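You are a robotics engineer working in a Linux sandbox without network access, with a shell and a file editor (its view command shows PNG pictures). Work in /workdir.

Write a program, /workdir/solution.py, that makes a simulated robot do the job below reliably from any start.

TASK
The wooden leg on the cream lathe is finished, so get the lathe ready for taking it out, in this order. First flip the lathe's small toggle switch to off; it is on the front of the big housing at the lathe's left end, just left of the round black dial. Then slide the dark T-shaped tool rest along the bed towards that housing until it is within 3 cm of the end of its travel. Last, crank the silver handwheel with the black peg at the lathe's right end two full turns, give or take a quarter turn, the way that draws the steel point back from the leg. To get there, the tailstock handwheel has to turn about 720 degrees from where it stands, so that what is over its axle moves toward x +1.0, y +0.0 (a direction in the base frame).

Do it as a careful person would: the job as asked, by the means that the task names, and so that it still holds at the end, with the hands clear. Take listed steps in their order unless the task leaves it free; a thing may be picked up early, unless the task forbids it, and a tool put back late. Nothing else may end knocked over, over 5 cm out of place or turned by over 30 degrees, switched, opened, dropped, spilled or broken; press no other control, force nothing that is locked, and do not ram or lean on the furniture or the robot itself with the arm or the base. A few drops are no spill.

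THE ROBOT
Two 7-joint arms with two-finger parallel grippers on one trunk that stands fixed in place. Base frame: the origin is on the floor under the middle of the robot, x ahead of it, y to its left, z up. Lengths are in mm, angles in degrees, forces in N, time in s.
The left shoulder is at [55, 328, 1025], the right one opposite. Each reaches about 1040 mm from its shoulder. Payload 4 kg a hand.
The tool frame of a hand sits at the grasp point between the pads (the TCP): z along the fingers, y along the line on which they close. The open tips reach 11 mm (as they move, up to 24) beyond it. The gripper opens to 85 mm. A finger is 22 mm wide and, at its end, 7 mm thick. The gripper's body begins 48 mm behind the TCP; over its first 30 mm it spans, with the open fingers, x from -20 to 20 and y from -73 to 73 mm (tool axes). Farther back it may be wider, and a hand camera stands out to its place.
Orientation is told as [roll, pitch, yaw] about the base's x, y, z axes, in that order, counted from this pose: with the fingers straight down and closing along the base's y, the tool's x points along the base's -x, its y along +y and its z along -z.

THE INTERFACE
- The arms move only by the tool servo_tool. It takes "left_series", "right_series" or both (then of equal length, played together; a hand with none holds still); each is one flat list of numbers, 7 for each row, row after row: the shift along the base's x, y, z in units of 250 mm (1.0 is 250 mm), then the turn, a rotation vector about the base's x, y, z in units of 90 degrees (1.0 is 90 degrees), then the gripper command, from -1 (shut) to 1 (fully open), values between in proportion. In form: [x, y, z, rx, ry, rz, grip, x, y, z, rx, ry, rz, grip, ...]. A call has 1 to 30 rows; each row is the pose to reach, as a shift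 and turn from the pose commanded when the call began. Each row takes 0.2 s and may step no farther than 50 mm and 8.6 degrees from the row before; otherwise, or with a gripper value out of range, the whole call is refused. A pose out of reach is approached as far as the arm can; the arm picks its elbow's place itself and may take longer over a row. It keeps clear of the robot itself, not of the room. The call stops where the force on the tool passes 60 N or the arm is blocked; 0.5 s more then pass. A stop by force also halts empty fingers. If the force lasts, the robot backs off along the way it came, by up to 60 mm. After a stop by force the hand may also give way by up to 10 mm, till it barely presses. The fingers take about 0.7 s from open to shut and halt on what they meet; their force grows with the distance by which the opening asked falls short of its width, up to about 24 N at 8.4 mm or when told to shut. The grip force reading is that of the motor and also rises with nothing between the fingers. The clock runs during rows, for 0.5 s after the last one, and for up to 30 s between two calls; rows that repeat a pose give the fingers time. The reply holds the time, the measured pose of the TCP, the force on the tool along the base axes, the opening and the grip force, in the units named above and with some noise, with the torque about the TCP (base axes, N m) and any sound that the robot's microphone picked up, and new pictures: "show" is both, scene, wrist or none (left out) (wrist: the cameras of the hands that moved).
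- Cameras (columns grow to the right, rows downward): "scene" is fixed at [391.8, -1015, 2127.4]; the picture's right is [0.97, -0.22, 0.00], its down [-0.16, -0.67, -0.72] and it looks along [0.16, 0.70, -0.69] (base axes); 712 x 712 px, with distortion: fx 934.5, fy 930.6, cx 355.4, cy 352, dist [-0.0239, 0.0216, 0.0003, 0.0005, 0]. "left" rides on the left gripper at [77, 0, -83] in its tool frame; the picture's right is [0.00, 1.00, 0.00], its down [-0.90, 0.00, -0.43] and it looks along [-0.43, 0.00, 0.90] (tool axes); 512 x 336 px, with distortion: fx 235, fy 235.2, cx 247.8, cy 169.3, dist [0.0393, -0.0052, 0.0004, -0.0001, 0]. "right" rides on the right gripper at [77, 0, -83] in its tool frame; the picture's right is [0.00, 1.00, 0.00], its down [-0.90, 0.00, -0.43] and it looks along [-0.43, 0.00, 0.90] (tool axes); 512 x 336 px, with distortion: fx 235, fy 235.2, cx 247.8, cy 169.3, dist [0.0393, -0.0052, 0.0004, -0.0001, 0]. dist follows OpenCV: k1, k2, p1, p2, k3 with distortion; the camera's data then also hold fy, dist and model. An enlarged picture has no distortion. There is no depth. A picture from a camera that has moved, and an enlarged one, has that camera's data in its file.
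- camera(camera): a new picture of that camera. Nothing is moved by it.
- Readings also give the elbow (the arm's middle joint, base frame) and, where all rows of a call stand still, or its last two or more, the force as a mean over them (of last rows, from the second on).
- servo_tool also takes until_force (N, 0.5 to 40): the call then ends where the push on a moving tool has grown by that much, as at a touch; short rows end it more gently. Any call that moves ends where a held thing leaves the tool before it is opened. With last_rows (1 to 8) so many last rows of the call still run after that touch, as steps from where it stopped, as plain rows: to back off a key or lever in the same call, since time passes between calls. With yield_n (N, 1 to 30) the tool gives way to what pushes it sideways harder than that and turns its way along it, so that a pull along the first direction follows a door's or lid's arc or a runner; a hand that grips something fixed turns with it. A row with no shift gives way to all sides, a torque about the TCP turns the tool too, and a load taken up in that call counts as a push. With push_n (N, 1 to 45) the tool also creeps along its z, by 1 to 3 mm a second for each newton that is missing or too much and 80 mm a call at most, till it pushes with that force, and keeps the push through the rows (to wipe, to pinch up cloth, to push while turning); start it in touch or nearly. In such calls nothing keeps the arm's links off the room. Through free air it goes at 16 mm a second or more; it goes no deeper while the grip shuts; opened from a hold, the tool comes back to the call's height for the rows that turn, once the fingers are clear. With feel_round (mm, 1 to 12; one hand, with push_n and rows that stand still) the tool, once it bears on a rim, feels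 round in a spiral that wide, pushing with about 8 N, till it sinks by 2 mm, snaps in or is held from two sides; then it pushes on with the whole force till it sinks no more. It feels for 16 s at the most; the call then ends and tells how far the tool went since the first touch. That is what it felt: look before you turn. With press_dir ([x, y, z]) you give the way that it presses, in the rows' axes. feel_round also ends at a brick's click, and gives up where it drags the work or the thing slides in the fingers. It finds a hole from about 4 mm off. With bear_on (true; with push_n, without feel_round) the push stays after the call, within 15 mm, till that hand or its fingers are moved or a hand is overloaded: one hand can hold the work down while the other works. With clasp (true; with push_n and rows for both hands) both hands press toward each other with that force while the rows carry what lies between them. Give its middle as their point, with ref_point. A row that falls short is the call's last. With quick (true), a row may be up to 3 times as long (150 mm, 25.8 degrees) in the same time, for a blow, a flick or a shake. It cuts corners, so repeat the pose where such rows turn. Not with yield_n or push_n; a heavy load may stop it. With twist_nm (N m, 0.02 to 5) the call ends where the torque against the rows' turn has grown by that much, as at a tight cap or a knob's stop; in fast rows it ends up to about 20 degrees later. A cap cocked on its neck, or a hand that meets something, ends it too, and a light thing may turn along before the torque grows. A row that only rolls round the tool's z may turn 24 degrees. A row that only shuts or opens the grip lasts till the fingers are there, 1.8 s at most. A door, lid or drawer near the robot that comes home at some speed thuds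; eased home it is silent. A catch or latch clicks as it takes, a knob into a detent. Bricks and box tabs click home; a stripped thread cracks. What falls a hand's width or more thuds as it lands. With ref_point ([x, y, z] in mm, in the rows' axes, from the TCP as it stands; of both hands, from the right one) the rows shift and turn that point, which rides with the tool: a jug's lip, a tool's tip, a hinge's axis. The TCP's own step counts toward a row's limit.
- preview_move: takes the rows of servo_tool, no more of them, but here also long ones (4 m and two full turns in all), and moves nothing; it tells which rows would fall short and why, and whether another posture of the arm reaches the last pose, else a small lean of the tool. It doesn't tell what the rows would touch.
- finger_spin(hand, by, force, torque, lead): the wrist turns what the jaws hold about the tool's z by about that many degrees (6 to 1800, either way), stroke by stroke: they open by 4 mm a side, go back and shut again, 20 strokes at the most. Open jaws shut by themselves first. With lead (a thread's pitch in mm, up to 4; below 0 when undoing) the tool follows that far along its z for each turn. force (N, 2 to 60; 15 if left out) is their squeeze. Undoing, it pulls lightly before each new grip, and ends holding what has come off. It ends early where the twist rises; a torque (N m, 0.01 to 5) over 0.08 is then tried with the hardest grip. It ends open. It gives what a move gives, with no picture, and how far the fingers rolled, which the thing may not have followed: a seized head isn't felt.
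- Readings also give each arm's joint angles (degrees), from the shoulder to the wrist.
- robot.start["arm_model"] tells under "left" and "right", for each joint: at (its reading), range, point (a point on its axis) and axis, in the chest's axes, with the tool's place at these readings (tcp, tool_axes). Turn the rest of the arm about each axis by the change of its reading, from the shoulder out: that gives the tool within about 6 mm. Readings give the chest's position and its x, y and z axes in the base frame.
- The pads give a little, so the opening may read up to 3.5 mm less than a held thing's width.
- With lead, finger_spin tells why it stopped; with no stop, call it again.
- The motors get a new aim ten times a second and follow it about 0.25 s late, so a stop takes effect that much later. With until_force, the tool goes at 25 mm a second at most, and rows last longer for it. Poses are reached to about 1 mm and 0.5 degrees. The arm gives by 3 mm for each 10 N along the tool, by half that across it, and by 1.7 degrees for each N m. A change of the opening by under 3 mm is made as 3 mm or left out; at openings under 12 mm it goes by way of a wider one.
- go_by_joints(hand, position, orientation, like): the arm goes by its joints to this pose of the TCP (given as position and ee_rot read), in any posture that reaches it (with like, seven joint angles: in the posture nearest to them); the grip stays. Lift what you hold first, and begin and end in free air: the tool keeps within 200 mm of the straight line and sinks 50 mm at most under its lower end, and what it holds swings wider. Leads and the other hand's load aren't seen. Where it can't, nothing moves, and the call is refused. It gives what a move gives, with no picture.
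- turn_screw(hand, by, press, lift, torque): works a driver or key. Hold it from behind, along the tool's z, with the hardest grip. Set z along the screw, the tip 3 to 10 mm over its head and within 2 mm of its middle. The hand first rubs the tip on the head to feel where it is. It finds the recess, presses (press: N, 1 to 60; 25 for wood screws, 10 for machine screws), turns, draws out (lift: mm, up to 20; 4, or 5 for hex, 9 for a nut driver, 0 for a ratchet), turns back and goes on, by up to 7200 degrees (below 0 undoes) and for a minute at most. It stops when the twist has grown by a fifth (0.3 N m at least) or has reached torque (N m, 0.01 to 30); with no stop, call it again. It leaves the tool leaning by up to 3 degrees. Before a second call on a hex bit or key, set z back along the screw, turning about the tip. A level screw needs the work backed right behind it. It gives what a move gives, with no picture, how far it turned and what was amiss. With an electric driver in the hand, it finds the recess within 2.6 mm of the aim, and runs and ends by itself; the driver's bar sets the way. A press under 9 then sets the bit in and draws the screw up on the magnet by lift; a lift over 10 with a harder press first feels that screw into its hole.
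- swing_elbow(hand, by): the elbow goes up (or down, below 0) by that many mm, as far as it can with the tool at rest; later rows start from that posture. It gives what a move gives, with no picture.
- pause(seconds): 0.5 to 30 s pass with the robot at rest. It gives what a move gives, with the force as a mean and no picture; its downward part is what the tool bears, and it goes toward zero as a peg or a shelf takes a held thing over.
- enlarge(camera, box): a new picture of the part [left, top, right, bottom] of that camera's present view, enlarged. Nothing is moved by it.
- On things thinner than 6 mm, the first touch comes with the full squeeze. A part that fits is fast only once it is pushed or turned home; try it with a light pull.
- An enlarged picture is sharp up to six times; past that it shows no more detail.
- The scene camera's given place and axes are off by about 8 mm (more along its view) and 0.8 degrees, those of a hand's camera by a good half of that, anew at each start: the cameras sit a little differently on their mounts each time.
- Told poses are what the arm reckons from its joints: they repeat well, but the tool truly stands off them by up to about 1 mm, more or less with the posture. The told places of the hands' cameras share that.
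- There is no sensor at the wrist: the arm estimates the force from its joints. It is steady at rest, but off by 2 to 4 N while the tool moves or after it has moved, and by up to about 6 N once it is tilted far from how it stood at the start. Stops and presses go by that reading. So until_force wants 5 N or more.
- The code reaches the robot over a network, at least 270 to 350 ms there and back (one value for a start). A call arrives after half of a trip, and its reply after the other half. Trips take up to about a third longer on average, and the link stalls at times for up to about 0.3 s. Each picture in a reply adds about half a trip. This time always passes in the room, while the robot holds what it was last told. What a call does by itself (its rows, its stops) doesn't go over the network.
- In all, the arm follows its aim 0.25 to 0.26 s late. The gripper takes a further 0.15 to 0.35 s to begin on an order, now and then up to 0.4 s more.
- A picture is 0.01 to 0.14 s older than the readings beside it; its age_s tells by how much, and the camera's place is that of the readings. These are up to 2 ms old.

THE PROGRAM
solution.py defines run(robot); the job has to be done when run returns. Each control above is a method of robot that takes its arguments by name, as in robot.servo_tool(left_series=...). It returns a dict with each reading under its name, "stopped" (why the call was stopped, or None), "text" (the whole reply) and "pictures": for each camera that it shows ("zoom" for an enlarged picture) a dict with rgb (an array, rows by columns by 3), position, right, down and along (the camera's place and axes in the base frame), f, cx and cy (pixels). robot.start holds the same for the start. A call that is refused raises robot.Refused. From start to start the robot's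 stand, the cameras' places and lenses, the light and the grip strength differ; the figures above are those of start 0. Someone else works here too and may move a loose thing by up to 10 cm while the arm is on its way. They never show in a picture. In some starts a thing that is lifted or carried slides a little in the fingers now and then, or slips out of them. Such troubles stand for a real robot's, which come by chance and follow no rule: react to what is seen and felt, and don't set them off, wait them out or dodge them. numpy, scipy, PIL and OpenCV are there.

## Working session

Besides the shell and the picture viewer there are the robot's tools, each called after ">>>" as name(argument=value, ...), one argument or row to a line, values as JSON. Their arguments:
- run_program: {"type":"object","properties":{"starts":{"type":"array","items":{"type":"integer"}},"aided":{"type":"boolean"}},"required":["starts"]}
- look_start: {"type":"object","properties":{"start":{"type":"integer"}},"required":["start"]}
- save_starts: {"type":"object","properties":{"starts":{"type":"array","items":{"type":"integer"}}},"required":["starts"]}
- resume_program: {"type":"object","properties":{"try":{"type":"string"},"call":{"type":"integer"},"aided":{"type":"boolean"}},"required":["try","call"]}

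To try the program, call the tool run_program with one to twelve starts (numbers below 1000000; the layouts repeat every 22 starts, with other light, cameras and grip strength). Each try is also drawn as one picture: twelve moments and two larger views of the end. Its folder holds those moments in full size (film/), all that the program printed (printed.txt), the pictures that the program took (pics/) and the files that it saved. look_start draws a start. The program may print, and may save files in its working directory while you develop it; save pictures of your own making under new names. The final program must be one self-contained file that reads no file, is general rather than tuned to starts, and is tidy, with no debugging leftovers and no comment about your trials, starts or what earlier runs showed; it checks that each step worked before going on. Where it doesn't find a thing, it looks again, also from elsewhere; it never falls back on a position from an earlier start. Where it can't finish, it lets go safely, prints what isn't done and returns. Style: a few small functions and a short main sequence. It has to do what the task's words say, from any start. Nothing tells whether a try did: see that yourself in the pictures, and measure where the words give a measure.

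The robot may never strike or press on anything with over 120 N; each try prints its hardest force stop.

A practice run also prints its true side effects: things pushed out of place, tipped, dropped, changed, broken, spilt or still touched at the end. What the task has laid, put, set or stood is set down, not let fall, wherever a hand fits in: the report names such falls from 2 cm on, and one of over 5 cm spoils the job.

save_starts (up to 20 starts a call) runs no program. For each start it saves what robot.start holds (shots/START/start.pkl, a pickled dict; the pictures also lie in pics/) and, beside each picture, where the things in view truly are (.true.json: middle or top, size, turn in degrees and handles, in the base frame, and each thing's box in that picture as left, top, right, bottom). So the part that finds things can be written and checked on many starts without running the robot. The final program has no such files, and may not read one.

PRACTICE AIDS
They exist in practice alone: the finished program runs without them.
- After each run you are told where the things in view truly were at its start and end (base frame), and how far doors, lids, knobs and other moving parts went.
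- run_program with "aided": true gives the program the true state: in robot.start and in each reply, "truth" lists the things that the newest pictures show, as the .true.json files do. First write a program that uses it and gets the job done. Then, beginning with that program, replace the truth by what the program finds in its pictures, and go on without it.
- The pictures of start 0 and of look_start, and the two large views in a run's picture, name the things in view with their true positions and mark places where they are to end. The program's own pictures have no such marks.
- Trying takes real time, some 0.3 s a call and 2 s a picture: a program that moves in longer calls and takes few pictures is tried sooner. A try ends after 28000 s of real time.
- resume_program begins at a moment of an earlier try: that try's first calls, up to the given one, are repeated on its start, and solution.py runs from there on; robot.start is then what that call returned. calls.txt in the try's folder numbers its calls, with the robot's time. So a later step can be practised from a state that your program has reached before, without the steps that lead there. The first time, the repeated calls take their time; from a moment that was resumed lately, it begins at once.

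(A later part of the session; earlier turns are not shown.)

View /workdir/runs/020_start110/film.png

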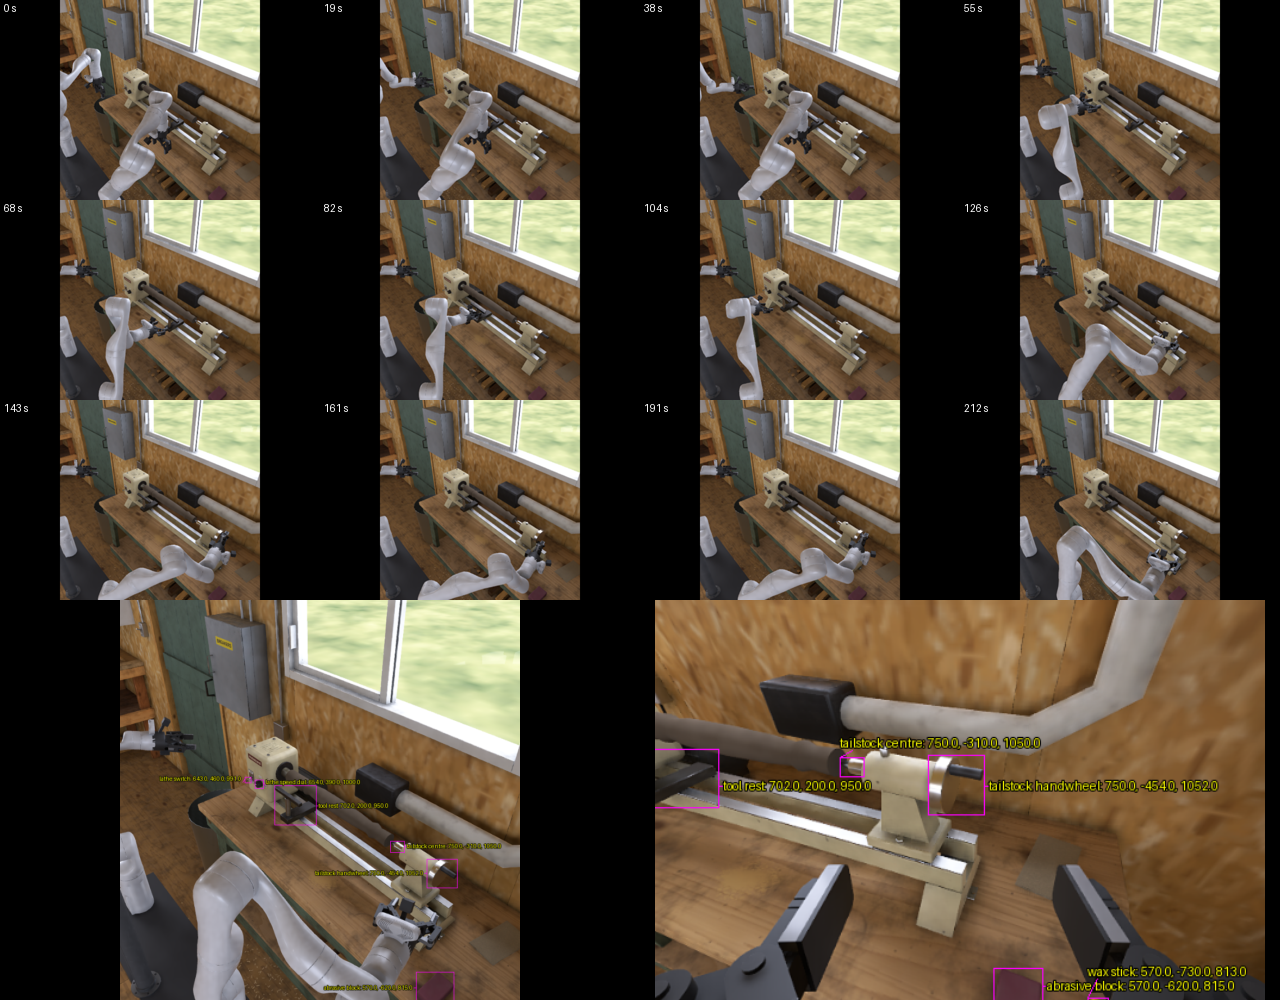

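>>> run_program(
  starts=[2417,9038,31556,77201,140893,268014,395127,481660,603349,725982,857431,999123],
)

```text
start 2417: the program ran to its end; ended at 220 s after 102 calls; force stops 0; side effects: none; picture: runs/021_start2417/film.png
truly, at the start (base frame, mm): lathe switch middle [643.0, 510.0, 1009.0], turned to 50.0 degrees (shut 0.0, open 50.0); tool rest middle [702.0, -50.0, 950.0], slid to 0.0 (shut 0.0, open 300.0); tailstock handwheel middle [750.0, -404.0, 1052.0], turned to -0.0 degrees (shut -1080.0, open 60.0); lathe speed dial middle [654.0, 440.0, 1000.0], turned to 0.0 degrees (shut 0.0, open 180.0); tailstock centre middle [750.0, -255.0, 1050.0], slid to -0.0 (shut -9.0, open 0.0); abrasive block middle [570.0, -570.0, 815.0], turned 0.0 degrees
truly, at the end (base frame, mm): lathe switch middle [643.0, 510.0, 991.0], turned to -0.0 degrees (shut 0.0, open 50.0); tool rest middle [702.0, 250.0, 950.0], slid to 300.0 (shut 0.0, open 300.0); tailstock handwheel middle [750.0, -404.0, 1052.0], turned to -709.6 degrees (shut -1080.0, open 60.0); lathe speed dial middle [654.0, 440.0, 1000.0], turned to 0.0 degrees (shut 0.0, open 180.0); abrasive block middle [570.0, -570.0, 815.0], turned 0.0 degrees; wax stick middle [570.0, -680.0, 813.0], turned 0.0 degrees; tailstock centre middle [750.0, -260.0, 1050.0], slid to -5.9 (shut -9.0, open 0.0)
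truly, parts that move: lathe switch turns from 0 (shut) to 50 (open) degrees: 50 at the start, -0 to 50 on the way, -0 at the end; tool rest slides from 0 (shut) to 300 (open) mm: 0 at the start, 0 to 300 on the way, 300 at the end; tailstock handwheel turns from -1080 (shut) to 60 (open) degrees: -0 at the start, -709.6 to -0 on the way, -709.6 at the end; lathe speed dial turns from 0 (shut) to 180 (open) degrees: 0 at the start, 0 to 0 on the way, 0 at the end; tailstock centre slides from -9 (shut) to 0 (open) mm: -0 at the start, -5.9 to -0 on the way, -5.9 at the end; turned leg turns from 0 (shut) to 360 (open) degrees: 146254 at the start, 146254 to 146254 on the way, 146254 at the end; lathe blast gate slides from 0 (shut) to 80 (open) mm: 0 at the start, 0 to 0 on the way, 0 at the end
Done: switch the lathe off
Done: slide the tool rest to the housing
Done: crank the handwheel two turns back

start 9038: the program ran to its end; ended at 216 s after 102 calls; force stops 0; side effects: none; picture: runs/021_start9038/film.png
truly, at the start (base frame, mm): lathe switch middle [643.0, 510.0, 1009.0], turned to 50.0 degrees (shut 0.0, open 50.0); tool rest middle [702.0, -50.0, 950.0], slid to 0.0 (shut 0.0, open 300.0); tailstock handwheel middle [750.0, -404.0, 1052.0], turned to -0.0 degrees (shut -1080.0, open 60.0); lathe speed dial middle [654.0, 440.0, 1000.0], turned to 0.0 degrees (shut 0.0, open 180.0); tailstock centre middle [750.0, -255.0, 1050.0], slid to -0.0 (shut -9.0, open 0.0); abrasive block middle [570.0, -570.0, 815.0], turned 0.0 degrees
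truly, at the end (base frame, mm): lathe switch middle [643.0, 510.0, 991.0], turned to -0.0 degrees (shut 0.0, open 50.0); tool rest middle [702.0, 250.0, 950.0], slid to 300.0 (shut 0.0, open 300.0); tailstock handwheel middle [750.0, -404.0, 1052.0], turned to -717.3 degrees (shut -1080.0, open 60.0); lathe speed dial middle [654.0, 440.0, 1000.0], turned to 0.0 degrees (shut 0.0, open 180.0); abrasive block middle [570.0, -570.0, 815.0], turned 0.0 degrees; wax stick middle [570.0, -680.0, 813.0], turned 0.0 degrees; tailstock centre middle [750.0, -260.0, 1050.0], slid to -6.0 (shut -9.0, open 0.0)
truly, parts that move: lathe switch turns from 0 (shut) to 50 (open) degrees: 50 at the start, -0 to 50 on the way, -0 at the end; tool rest slides from 0 (shut) to 300 (open) mm: 0 at the start, 0 to 300 on the way, 300 at the end; tailstock handwheel turns from -1080 (shut) to 60 (open) degrees: -0 at the start, -717.3 to -0 on the way, -717.3 at the end; lathe speed dial turns from 0 (shut) to 180 (open) degrees: 0 at the start, 0 to 0 on the way, 0 at the end; tailstock centre slides from -9 (shut) to 0 (open) mm: -0 at the start, -6 to -0 on the way, -6 at the end; turned leg turns from 0 (shut) to 360 (open) degrees: 142834 at the start, 142834 to 142834 on the way, 142834 at the end; lathe blast gate slides from 0 (shut) to 80 (open) mm: 0 at the start, 0 to 0 on the way, 0 at the end
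Done: switch the lathe off
Done: slide the tool rest to the housing
Done: crank the handwheel two turns back

start 31556: the program ran to its end; ended at 203 s after 102 calls; force stops 0; side effects: none; picture: runs/021_start31556/film.png
truly, at the start (base frame, mm): lathe switch middle [643.0, 510.0, 1009.0], turned to 50.0 degrees (shut 0.0, open 50.0); tool rest middle [702.0, -50.0, 950.0], slid to 0.0 (shut 0.0, open 300.0); tailstock handwheel middle [750.0, -404.0, 1052.0], turned to -0.0 degrees (shut -1080.0, open 60.0); lathe speed dial middle [654.0, 440.0, 1000.0], turned to 0.0 degrees (shut 0.0, open 180.0); tailstock centre middle [750.0, -255.0, 1050.0], slid to -0.0 (shut -9.0, open 0.0); abrasive block middle [570.0, -570.0, 815.0], turned 0.0 degrees
truly, at the end (base frame, mm): lathe switch middle [643.0, 510.0, 991.0], turned to -0.0 degrees (shut 0.0, open 50.0); tool rest middle [702.0, 250.0, 950.0], slid to 300.0 (shut 0.0, open 300.0); tailstock handwheel middle [750.0, -404.0, 1052.0], turned to -712.6 degrees (shut -1080.0, open 60.0); lathe speed dial middle [654.0, 440.0, 1000.0], turned to 0.0 degrees (shut 0.0, open 180.0); abrasive block middle [570.0, -570.0, 815.0], turned 0.0 degrees; wax stick middle [570.0, -680.0, 813.0], turned 0.0 degrees; tailstock centre middle [750.0, -260.0, 1050.0], slid to -5.9 (shut -9.0, open 0.0)
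truly, parts that move: lathe switch turns from 0 (shut) to 50 (open) degrees: 50 at the start, -0 to 50 on the way, -0 at the end; tool rest slides from 0 (shut) to 300 (open) mm: 0 at the start, 0 to 300 on the way, 300 at the end; tailstock handwheel turns from -1080 (shut) to 60 (open) degrees: -0 at the start, -712.6 to -0 on the way, -712.6 at the end; lathe speed dial turns from 0 (shut) to 180 (open) degrees: 0 at the start, 0 to 0 on the way, 0 at the end; tailstock centre slides from -9 (shut) to 0 (open) mm: -0 at the start, -5.9 to -0 on the way, -5.9 at the end; turned leg turns from 0 (shut) to 360 (open) degrees: 144154 at the start, 144154 to 144154 on the way, 144154 at the end
Done: switch the lathe off
Done: slide the tool rest to the housing
Done: crank the handwheel two turns back

start 77201: the program ran to its end; ended at 211 s after 102 calls; force stops 0; side effects: none; picture: runs/021_start77201/film.png
truly, at the start (base frame, mm): lathe switch middle [643.0, 460.0, 1009.0], turned to 50.0 degrees (shut 0.0, open 50.0); tool rest middle [702.0, -100.0, 950.0], slid to 0.0 (shut 0.0, open 300.0); tailstock handwheel middle [750.0, -454.0, 1052.0], turned to -0.0 degrees (shut -1080.0, open 60.0); lathe speed dial middle [654.0, 390.0, 1000.0], turned to 0.0 degrees (shut 0.0, open 180.0); tailstock centre middle [750.0, -305.0, 1050.0], slid to -0.0 (shut -9.0, open 0.0)
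truly, at the end (base frame, mm): lathe switch middle [643.0, 460.0, 991.0], turned to -0.0 degrees (shut 0.0, open 50.0); tool rest middle [702.0, 200.0, 950.0], slid to 300.0 (shut 0.0, open 300.0); tailstock handwheel middle [750.0, -454.0, 1052.0], turned to -718.7 degrees (shut -1080.0, open 60.0); lathe speed dial middle [654.0, 390.0, 1000.0], turned to 0.0 degrees (shut 0.0, open 180.0); abrasive block middle [570.0, -620.0, 815.0], turned 0.0 degrees; tailstock centre middle [750.0, -311.0, 1050.0], slid to -6.0 (shut -9.0, open 0.0)
truly, parts that move: lathe switch turns from 0 (shut) to 50 (open) degrees: 50 at the start, -0 to 50 on the way, -0 at the end; tool rest slides from 0 (shut) to 300 (open) mm: 0 at the start, 0 to 300 on the way, 300 at the end; tailstock handwheel turns from -1080 (shut) to 60 (open) degrees: -0 at the start, -718.7 to -0 on the way, -718.7 at the end; lathe speed dial turns from 0 (shut) to 180 (open) degrees: 0 at the start, 0 to 0 on the way, 0 at the end; tailstock centre slides from -9 (shut) to 0 (open) mm: -0 at the start, -6 to -0 on the way, -6 at the end; turned leg turns from 0 (shut) to 360 (open) degrees: 142654 at the start, 142654 to 142654 on the way, 142654 at the end
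Done: switch the lathe off
Done: slide the tool rest to the housing
Done: crank the handwheel two turns back

start 140893: the program ran to its end; ended at 216 s after 102 calls; force stops 0; side effects: none; picture: runs/021_start140893/film.png
truly, at the start (base frame, mm): lathe switch middle [643.0, 510.0, 1009.0], turned to 50.0 degrees (shut 0.0, open 50.0); tool rest middle [702.0, -50.0, 950.0], slid to 0.0 (shut 0.0, open 300.0); tailstock handwheel middle [750.0, -404.0, 1052.0], turned to -0.0 degrees (shut -1080.0, open 60.0); lathe speed dial middle [654.0, 440.0, 1000.0], turned to 0.0 degrees (shut 0.0, open 180.0); tailstock centre middle [750.0, -255.0, 1050.0], slid to -0.0 (shut -9.0, open 0.0); abrasive block middle [570.0, -570.0, 815.0], turned 0.0 degrees
truly, at the end (base frame, mm): lathe switch middle [643.0, 510.0, 991.0], turned to -0.0 degrees (shut 0.0, open 50.0); tool rest middle [702.0, 250.0, 950.0], slid to 300.0 (shut 0.0, open 300.0); tailstock handwheel middle [750.0, -404.0, 1052.0], turned to -711.2 degrees (shut -1080.0, open 60.0); lathe speed dial middle [654.0, 440.0, 1000.0], turned to 0.0 degrees (shut 0.0, open 180.0); abrasive block middle [570.0, -570.0, 815.0], turned 0.0 degrees; wax stick middle [570.0, -680.0, 813.0], turned 0.0 degrees; tailstock centre middle [750.0, -260.0, 1050.0], slid to -5.9 (shut -9.0, open 0.0)
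truly, parts that move: lathe switch turns from 0 (shut) to 50 (open) degrees: 50 at the start, -0 to 50 on the way, -0 at the end; tool rest slides from 0 (shut) to 300 (open) mm: 0 at the start, 0 to 300 on the way, 300 at the end; tailstock handwheel turns from -1080 (shut) to 60 (open) degrees: -0 at the start, -711.2 to -0 on the way, -711.2 at the end; lathe speed dial turns from 0 (shut) to 180 (open) degrees: 0 at the start, 0 to 0 on the way, 0 at the end; tailstock centre slides from -9 (shut) to 0 (open) mm: -0 at the start, -5.9 to -0 on the way, -5.9 at the end; turned leg turns from 0 (shut) to 360 (open) degrees: 149674 at the start, 149674 to 149674 on the way, 149674 at the end; lathe blast gate slides from 0 (shut) to 80 (open) mm: 0 at the start, 0 to 0 on the way, 0 at the end; dust extractor switch turns from 0 (shut) to 50 (open) degrees: -0 at the start, -0 to -0 on the way, -0 at the end
Done: switch the lathe off
Done: slide the tool rest to the housing
Done: crank the handwheel two turns back

start 268014: the program ran to its end; ended at 209 s after 102 calls; force stops 0; side effects: none; picture: runs/021_start268014/film.png
truly, at the start (base frame, mm): lathe switch middle [643.0, 560.0, 1009.0], turned to 50.0 degrees (shut 0.0, open 50.0); tool rest middle [702.0, 0.0, 950.0], slid to 0.0 (shut 0.0, open 300.0); tailstock handwheel middle [750.0, -354.0, 1052.0], turned to -0.0 degrees (shut -1080.0, open 60.0); tailstock centre middle [750.0, -205.0, 1050.0], slid to -0.0 (shut -9.0, open 0.0); abrasive block middle [570.0, -520.0, 815.0], turned 0.0 degrees; lathe speed dial middle [654.0, 490.0, 1000.0], turned to 0.0 degrees (shut 0.0, open 180.0)
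truly, at the end (base frame, mm): lathe switch middle [643.0, 560.0, 991.0], turned to -0.0 degrees (shut 0.0, open 50.0); tool rest middle [702.0, 300.0, 950.0], slid to 300.0 (shut 0.0, open 300.0); tailstock handwheel middle [750.0, -354.0, 1052.0], turned to -716.5 degrees (shut -1080.0, open 60.0); lathe speed dial middle [654.0, 490.0, 1000.0], turned to 0.0 degrees (shut 0.0, open 180.0); abrasive block middle [570.0, -520.0, 815.0], turned 0.0 degrees; wax stick middle [570.0, -630.0, 813.0], turned 0.0 degrees
truly, parts that move: lathe switch turns from 0 (shut) to 50 (open) degrees: 50 at the start, -0 to 50 on the way, -0 at the end; tool rest slides from 0 (shut) to 300 (open) mm: 0 at the start, 0 to 300 on the way, 300 at the end; tailstock handwheel turns from -1080 (shut) to 60 (open) degrees: -0 at the start, -716.5 to -0 on the way, -716.5 at the end; tailstock centre slides from -9 (shut) to 0 (open) mm: -0 at the start, -6 to -0 on the way, -6 at the end; lathe speed dial turns from 0 (shut) to 180 (open) degrees: 0 at the start, 0 to 0 on the way, 0 at the end; turned leg turns from 0 (shut) to 360 (open) degrees: 142354 at the start, 142354 to 142354 on the way, 142354 at the end
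Done: switch the lathe off
Done: slide the tool rest to the housing
Done: crank the handwheel two turns back

start 395127: the program ran to its end; ended at 213 s after 102 calls; force stops 0; side effects: none; picture: runs/021_start395127/film.png
truly, at the start (base frame, mm): lathe switch middle [643.0, 560.0, 1009.0], turned to 50.0 degrees (shut 0.0, open 50.0); tool rest middle [702.0, 0.0, 950.0], slid to 0.0 (shut 0.0, open 300.0); tailstock handwheel middle [750.0, -354.0, 1052.0], turned to -0.0 degrees (shut -1080.0, open 60.0); tailstock centre middle [750.0, -205.0, 1050.0], slid to -0.0 (shut -9.0, open 0.0); lathe speed dial middle [654.0, 490.0, 1000.0], turned to 0.0 degrees (shut 0.0, open 180.0); abrasive block middle [570.0, -520.0, 815.0], turned 0.0 degrees
truly, at the end (base frame, mm): lathe switch middle [643.0, 560.0, 991.0], turned to -0.0 degrees (shut 0.0, open 50.0); tool rest middle [702.0, 300.0, 950.0], slid to 300.0 (shut 0.0, open 300.0); tailstock handwheel middle [750.0, -354.0, 1052.0], turned to -709.8 degrees (shut -1080.0, open 60.0); lathe speed dial middle [654.0, 490.0, 1000.0], turned to 0.0 degrees (shut 0.0, open 180.0); abrasive block middle [570.0, -520.0, 815.0], turned 0.0 degrees; wax stick middle [570.0, -630.0, 813.0], turned 0.0 degrees
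truly, parts that move: lathe switch turns from 0 (shut) to 50 (open) degrees: 50 at the start, -0 to 50 on the way, -0 at the end; tool rest slides from 0 (shut) to 300 (open) mm: 0 at the start, 0 to 300 on the way, 300 at the end; tailstock handwheel turns from -1080 (shut) to 60 (open) degrees: -0 at the start, -709.8 to -0 on the way, -709.8 at the end; tailstock centre slides from -9 (shut) to 0 (open) mm: -0 at the start, -5.9 to -0 on the way, -5.9 at the end; lathe speed dial turns from 0 (shut) to 180 (open) degrees: 0 at the start, 0 to 0 on the way, 0 at the end; turned leg turns from 0 (shut) to 360 (open) degrees: 160234 at the start, 160234 to 160234 on the way, 160234 at the end; lathe blast gate slides from 0 (shut) to 80 (open) mm: 0 at the start, 0 to 0 on the way, 0 at the end
Done: switch the lathe off
Done: slide the tool rest to the housing
Done: crank the handwheel two turns back

start 481660: the program ran to its end; ended at 203 s after 102 calls; force stops 0; side effects: none; picture: runs/021_start481660/film.png
truly, at the start (base frame, mm): lathe switch middle [643.0, 510.0, 1009.0], turned to 50.0 degrees (shut 0.0, open 50.0); tool rest middle [702.0, -50.0, 950.0], slid to 0.0 (shut 0.0, open 300.0); tailstock handwheel middle [750.0, -404.0, 1052.0], turned to -0.0 degrees (shut -1080.0, open 60.0); lathe speed dial middle [654.0, 440.0, 1000.0], turned to 0.0 degrees (shut 0.0, open 180.0); tailstock centre middle [750.0, -255.0, 1050.0], slid to -0.0 (shut -9.0, open 0.0); abrasive block middle [570.0, -570.0, 815.0], turned 0.0 degrees
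truly, at the end (base frame, mm): lathe switch middle [643.0, 510.0, 991.0], turned to -0.0 degrees (shut 0.0, open 50.0); tool rest middle [702.0, 250.0, 950.0], slid to 300.0 (shut 0.0, open 300.0); tailstock handwheel middle [750.0, -404.0, 1052.0], turned to -715.7 degrees (shut -1080.0, open 60.0); lathe speed dial middle [654.0, 440.0, 1000.0], turned to 0.0 degrees (shut 0.0, open 180.0); abrasive block middle [570.0, -570.0, 815.0], turned 0.0 degrees; wax stick middle [570.0, -680.0, 813.0], turned 0.0 degrees; tailstock centre middle [750.0, -260.0, 1050.0], slid to -6.0 (shut -9.0, open 0.0)
truly, parts that move: lathe switch turns from 0 (shut) to 50 (open) degrees: 50 at the start, -0 to 50 on the way, -0 at the end; tool rest slides from 0 (shut) to 300 (open) mm: 0 at the start, 0 to 300 on the way, 300 at the end; tailstock handwheel turns from -1080 (shut) to 60 (open) degrees: -0 at the start, -715.7 to -0 on the way, -715.7 at the end; lathe speed dial turns from 0 (shut) to 180 (open) degrees: 0 at the start, 0 to 0 on the way, 0 at the end; tailstock centre slides from -9 (shut) to 0 (open) mm: -0 at the start, -6 to -0 on the way, -6 at the end; turned leg turns from 0 (shut) to 360 (open) degrees: 139414 at the start, 139414 to 139414 on the way, 139414 at the end
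Done: switch the lathe off
Done: slide the tool rest to the housing
Done: crank the handwheel two turns back

start 603349: the program ran to its end; ended at 221 s after 102 calls; force stops 0; side effects: none; picture: runs/021_start603349/film.png
truly, at the start (base frame, mm): lathe switch middle [643.0, 510.0, 1009.0], turned to 50.0 degrees (shut 0.0, open 50.0); tool rest middle [702.0, -50.0, 950.0], slid to 0.0 (shut 0.0, open 300.0); tailstock handwheel middle [750.0, -404.0, 1052.0], turned to -0.0 degrees (shut -1080.0, open 60.0); lathe speed dial middle [654.0, 440.0, 1000.0], turned to 0.0 degrees (shut 0.0, open 180.0); tailstock centre middle [750.0, -255.0, 1050.0], slid to -0.0 (shut -9.0, open 0.0); abrasive block middle [570.0, -570.0, 815.0], turned 0.0 degrees
truly, at the end (base frame, mm): lathe switch middle [643.0, 510.0, 991.0], turned to -0.0 degrees (shut 0.0, open 50.0); tool rest middle [702.0, 250.0, 950.0], slid to 300.0 (shut 0.0, open 300.0); tailstock handwheel middle [750.0, -404.0, 1052.0], turned to -711.7 degrees (shut -1080.0, open 60.0); lathe speed dial middle [654.0, 440.0, 1000.0], turned to 0.0 degrees (shut 0.0, open 180.0); abrasive block middle [570.0, -570.0, 815.0], turned 0.0 degrees; wax stick middle [570.0, -680.0, 813.0], turned 0.0 degrees; tailstock centre middle [750.0, -260.0, 1050.0], slid to -5.9 (shut -9.0, open 0.0)
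truly, parts that move: lathe switch turns from 0 (shut) to 50 (open) degrees: 50 at the start, -0 to 50 on the way, -0 at the end; tool rest slides from 0 (shut) to 300 (open) mm: 0 at the start, 0 to 300 on the way, 300 at the end; tailstock handwheel turns from -1080 (shut) to 60 (open) degrees: -0 at the start, -711.7 to -0 on the way, -711.7 at the end; lathe speed dial turns from 0 (shut) to 180 (open) degrees: 0 at the start, 0 to 0 on the way, 0 at the end; tailstock centre slides from -9 (shut) to 0 (open) mm: -0 at the start, -5.9 to -0 on the way, -5.9 at the end; turned leg turns from 0 (shut) to 360 (open) degrees: 152554 at the start, 152554 to 152554 on the way, 152554 at the end
Done: switch the lathe off
Done: slide the tool rest to the housing
Done: crank the handwheel two turns back

start 725982: the program ran to its end; ended at 212 s after 102 calls; force stops 0; side effects: none; picture: runs/021_start725982/film.png
truly, at the start (base frame, mm): lathe switch middle [643.0, 560.0, 1009.0], turned to 50.0 degrees (shut 0.0, open 50.0); tool rest middle [702.0, 0.0, 950.0], slid to 0.0 (shut 0.0, open 300.0); tailstock handwheel middle [750.0, -354.0, 1052.0], turned to -0.0 degrees (shut -1080.0, open 60.0); tailstock centre middle [750.0, -205.0, 1050.0], slid to -0.0 (shut -9.0, open 0.0); abrasive block middle [570.0, -520.0, 815.0], turned 0.0 degrees; lathe speed dial middle [654.0, 490.0, 1000.0], turned to 0.0 degrees (shut 0.0, open 180.0)
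truly, at the end (base frame, mm): lathe switch middle [643.0, 560.0, 991.0], turned to -0.0 degrees (shut 0.0, open 50.0); tool rest middle [702.0, 300.0, 950.0], slid to 300.0 (shut 0.0, open 300.0); tailstock handwheel middle [750.0, -354.0, 1052.0], turned to -708.0 degrees (shut -1080.0, open 60.0); lathe speed dial middle [654.0, 490.0, 1000.0], turned to 0.0 degrees (shut 0.0, open 180.0); abrasive block middle [570.0, -520.0, 815.0], turned 0.0 degrees; wax stick middle [570.0, -630.0, 813.0], turned 0.0 degrees
truly, parts that move: lathe switch turns from 0 (shut) to 50 (open) degrees: 50 at the start, -0 to 50 on the way, -0 at the end; tool rest slides from 0 (shut) to 300 (open) mm: 0 at the start, 0 to 300 on the way, 300 at the end; tailstock handwheel turns from -1080 (shut) to 60 (open) degrees: -0 at the start, -708 to -0 on the way, -708 at the end; tailstock centre slides from -9 (shut) to 0 (open) mm: -0 at the start, -5.9 to -0 on the way, -5.9 at the end; lathe speed dial turns from 0 (shut) to 180 (open) degrees: 0 at the start, 0 to 0 on the way, 0 at the end; turned leg turns from 0 (shut) to 360 (open) degrees: 146134 at the start, 146134 to 146134 on the way, 146134 at the end
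Done: switch the lathe off
Done: slide the tool rest to the housing
Done: crank the handwheel two turns back

start 857431: the program ran to its end; ended at 212 s after 102 calls; force stops 0; side effects: none; picture: runs/021_start857431/film.png
truly, at the start (base frame, mm): lathe switch middle [643.0, 460.0, 1009.0], turned to 50.0 degrees (shut 0.0, open 50.0); tool rest middle [702.0, -100.0, 950.0], slid to 0.0 (shut 0.0, open 300.0); tailstock handwheel middle [750.0, -454.0, 1052.0], turned to -0.0 degrees (shut -1080.0, open 60.0); lathe speed dial middle [654.0, 390.0, 1000.0], turned to 0.0 degrees (shut 0.0, open 180.0); tailstock centre middle [750.0, -305.0, 1050.0], slid to -0.0 (shut -9.0, open 0.0)
truly, at the end (base frame, mm): lathe switch middle [643.0, 460.0, 991.0], turned to -0.0 degrees (shut 0.0, open 50.0); tool rest middle [702.0, 200.0, 950.0], slid to 300.0 (shut 0.0, open 300.0); tailstock handwheel middle [750.0, -454.0, 1052.0], turned to -716.4 degrees (shut -1080.0, open 60.0); lathe speed dial middle [654.0, 390.0, 1000.0], turned to 0.0 degrees (shut 0.0, open 180.0); abrasive block middle [570.0, -620.0, 815.0], turned 0.0 degrees; tailstock centre middle [750.0, -310.0, 1050.0], slid to -6.0 (shut -9.0, open 0.0); wax stick middle [570.0, -730.0, 813.0], turned 0.0 degrees
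truly, parts that move: lathe switch turns from 0 (shut) to 50 (open) degrees: 50 at the start, -0 to 50 on the way, -0 at the end; tool rest slides from 0 (shut) to 300 (open) mm: 0 at the start, 0 to 300 on the way, 300 at the end; tailstock handwheel turns from -1080 (shut) to 60 (open) degrees: -0 at the start, -716.4 to 0.1 on the way, -716.4 at the end; lathe speed dial turns from 0 (shut) to 180 (open) degrees: 0 at the start, 0 to 0 on the way, 0 at the end; tailstock centre slides from -9 (shut) to 0 (open) mm: -0 at the start, -6 to -0 on the way, -6 at the end; turned leg turns from 0 (shut) to 360 (open) degrees: 143854 at the start, 143854 to 143854 on the way, 143854 at the end; lathe blast gate slides from 0 (shut) to 80 (open) mm: 0 at the start, 0 to 0 on the way, 0 at the end; dust extractor switch turns from 0 (shut) to 50 (open) degrees: -0 at the start, -0 to -0 on the way, -0 at the end
Done: switch the lathe off
Done: slide the tool rest to the housing
Done: crank the handwheel two turns back

start 999123: the program ran to its end; ended at 207 s after 102 calls; force stops 0; side effects: none; picture: runs/021_start999123/film.png
truly, at the start (base frame, mm): lathe switch middle [643.0, 460.0, 1009.0], turned to 50.0 degrees (shut 0.0, open 50.0); tool rest middle [702.0, -100.0, 950.0], slid to 0.0 (shut 0.0, open 300.0); tailstock handwheel middle [750.0, -454.0, 1052.0], turned to -0.0 degrees (shut -1080.0, open 60.0); lathe speed dial middle [654.0, 390.0, 1000.0], turned to 0.0 degrees (shut 0.0, open 180.0); tailstock centre middle [750.0, -305.0, 1050.0], slid to -0.0 (shut -9.0, open 0.0)
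truly, at the end (base frame, mm): lathe switch middle [643.0, 460.0, 991.0], turned to -0.0 degrees (shut 0.0, open 50.0); tool rest middle [702.0, 200.0, 950.0], slid to 300.0 (shut 0.0, open 300.0); tailstock handwheel middle [750.0, -454.0, 1052.0], turned to -718.0 degrees (shut -1080.0, open 60.0); lathe speed dial middle [654.0, 390.0, 1000.0], turned to 0.0 degrees (shut 0.0, open 180.0); abrasive block middle [570.0, -620.0, 815.0], turned 0.0 degrees; tailstock centre middle [750.0, -311.0, 1050.0], slid to -6.0 (shut -9.0, open 0.0)
truly, parts that move: lathe switch turns from 0 (shut) to 50 (open) degrees: 50 at the start, -0 to 50 on the way, -0 at the end; tool rest slides from 0 (shut) to 300 (open) mm: 0 at the start, 0 to 300 on the way, 300 at the end; tailstock handwheel turns from -1080 (shut) to 60 (open) degrees: -0 at the start, -718 to -0 on the way, -718 at the end; lathe speed dial turns from 0 (shut) to 180 (open) degrees: 0 at the start, 0 to 0 on the way, 0 at the end; tailstock centre slides from -9 (shut) to 0 (open) mm: -0 at the start, -6 to -0 on the way, -6 at the end; turned leg turns from 0 (shut) to 360 (open) degrees: 147814 at the start, 147814 to 147814 on the way, 147814 at the end
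Done: switch the lathe off
Done: slide the tool rest to the housing
Done: crank the handwheel two turns back
```

```bash
cd /workdir; cmp solution.py dev/core.py && cmp solution.py runs/020_start101/solution.py && echo same; grep -c 'Attempt failed' runs/02[01]_*/printed.txt | grep -v ':0'
```

```text
same
```

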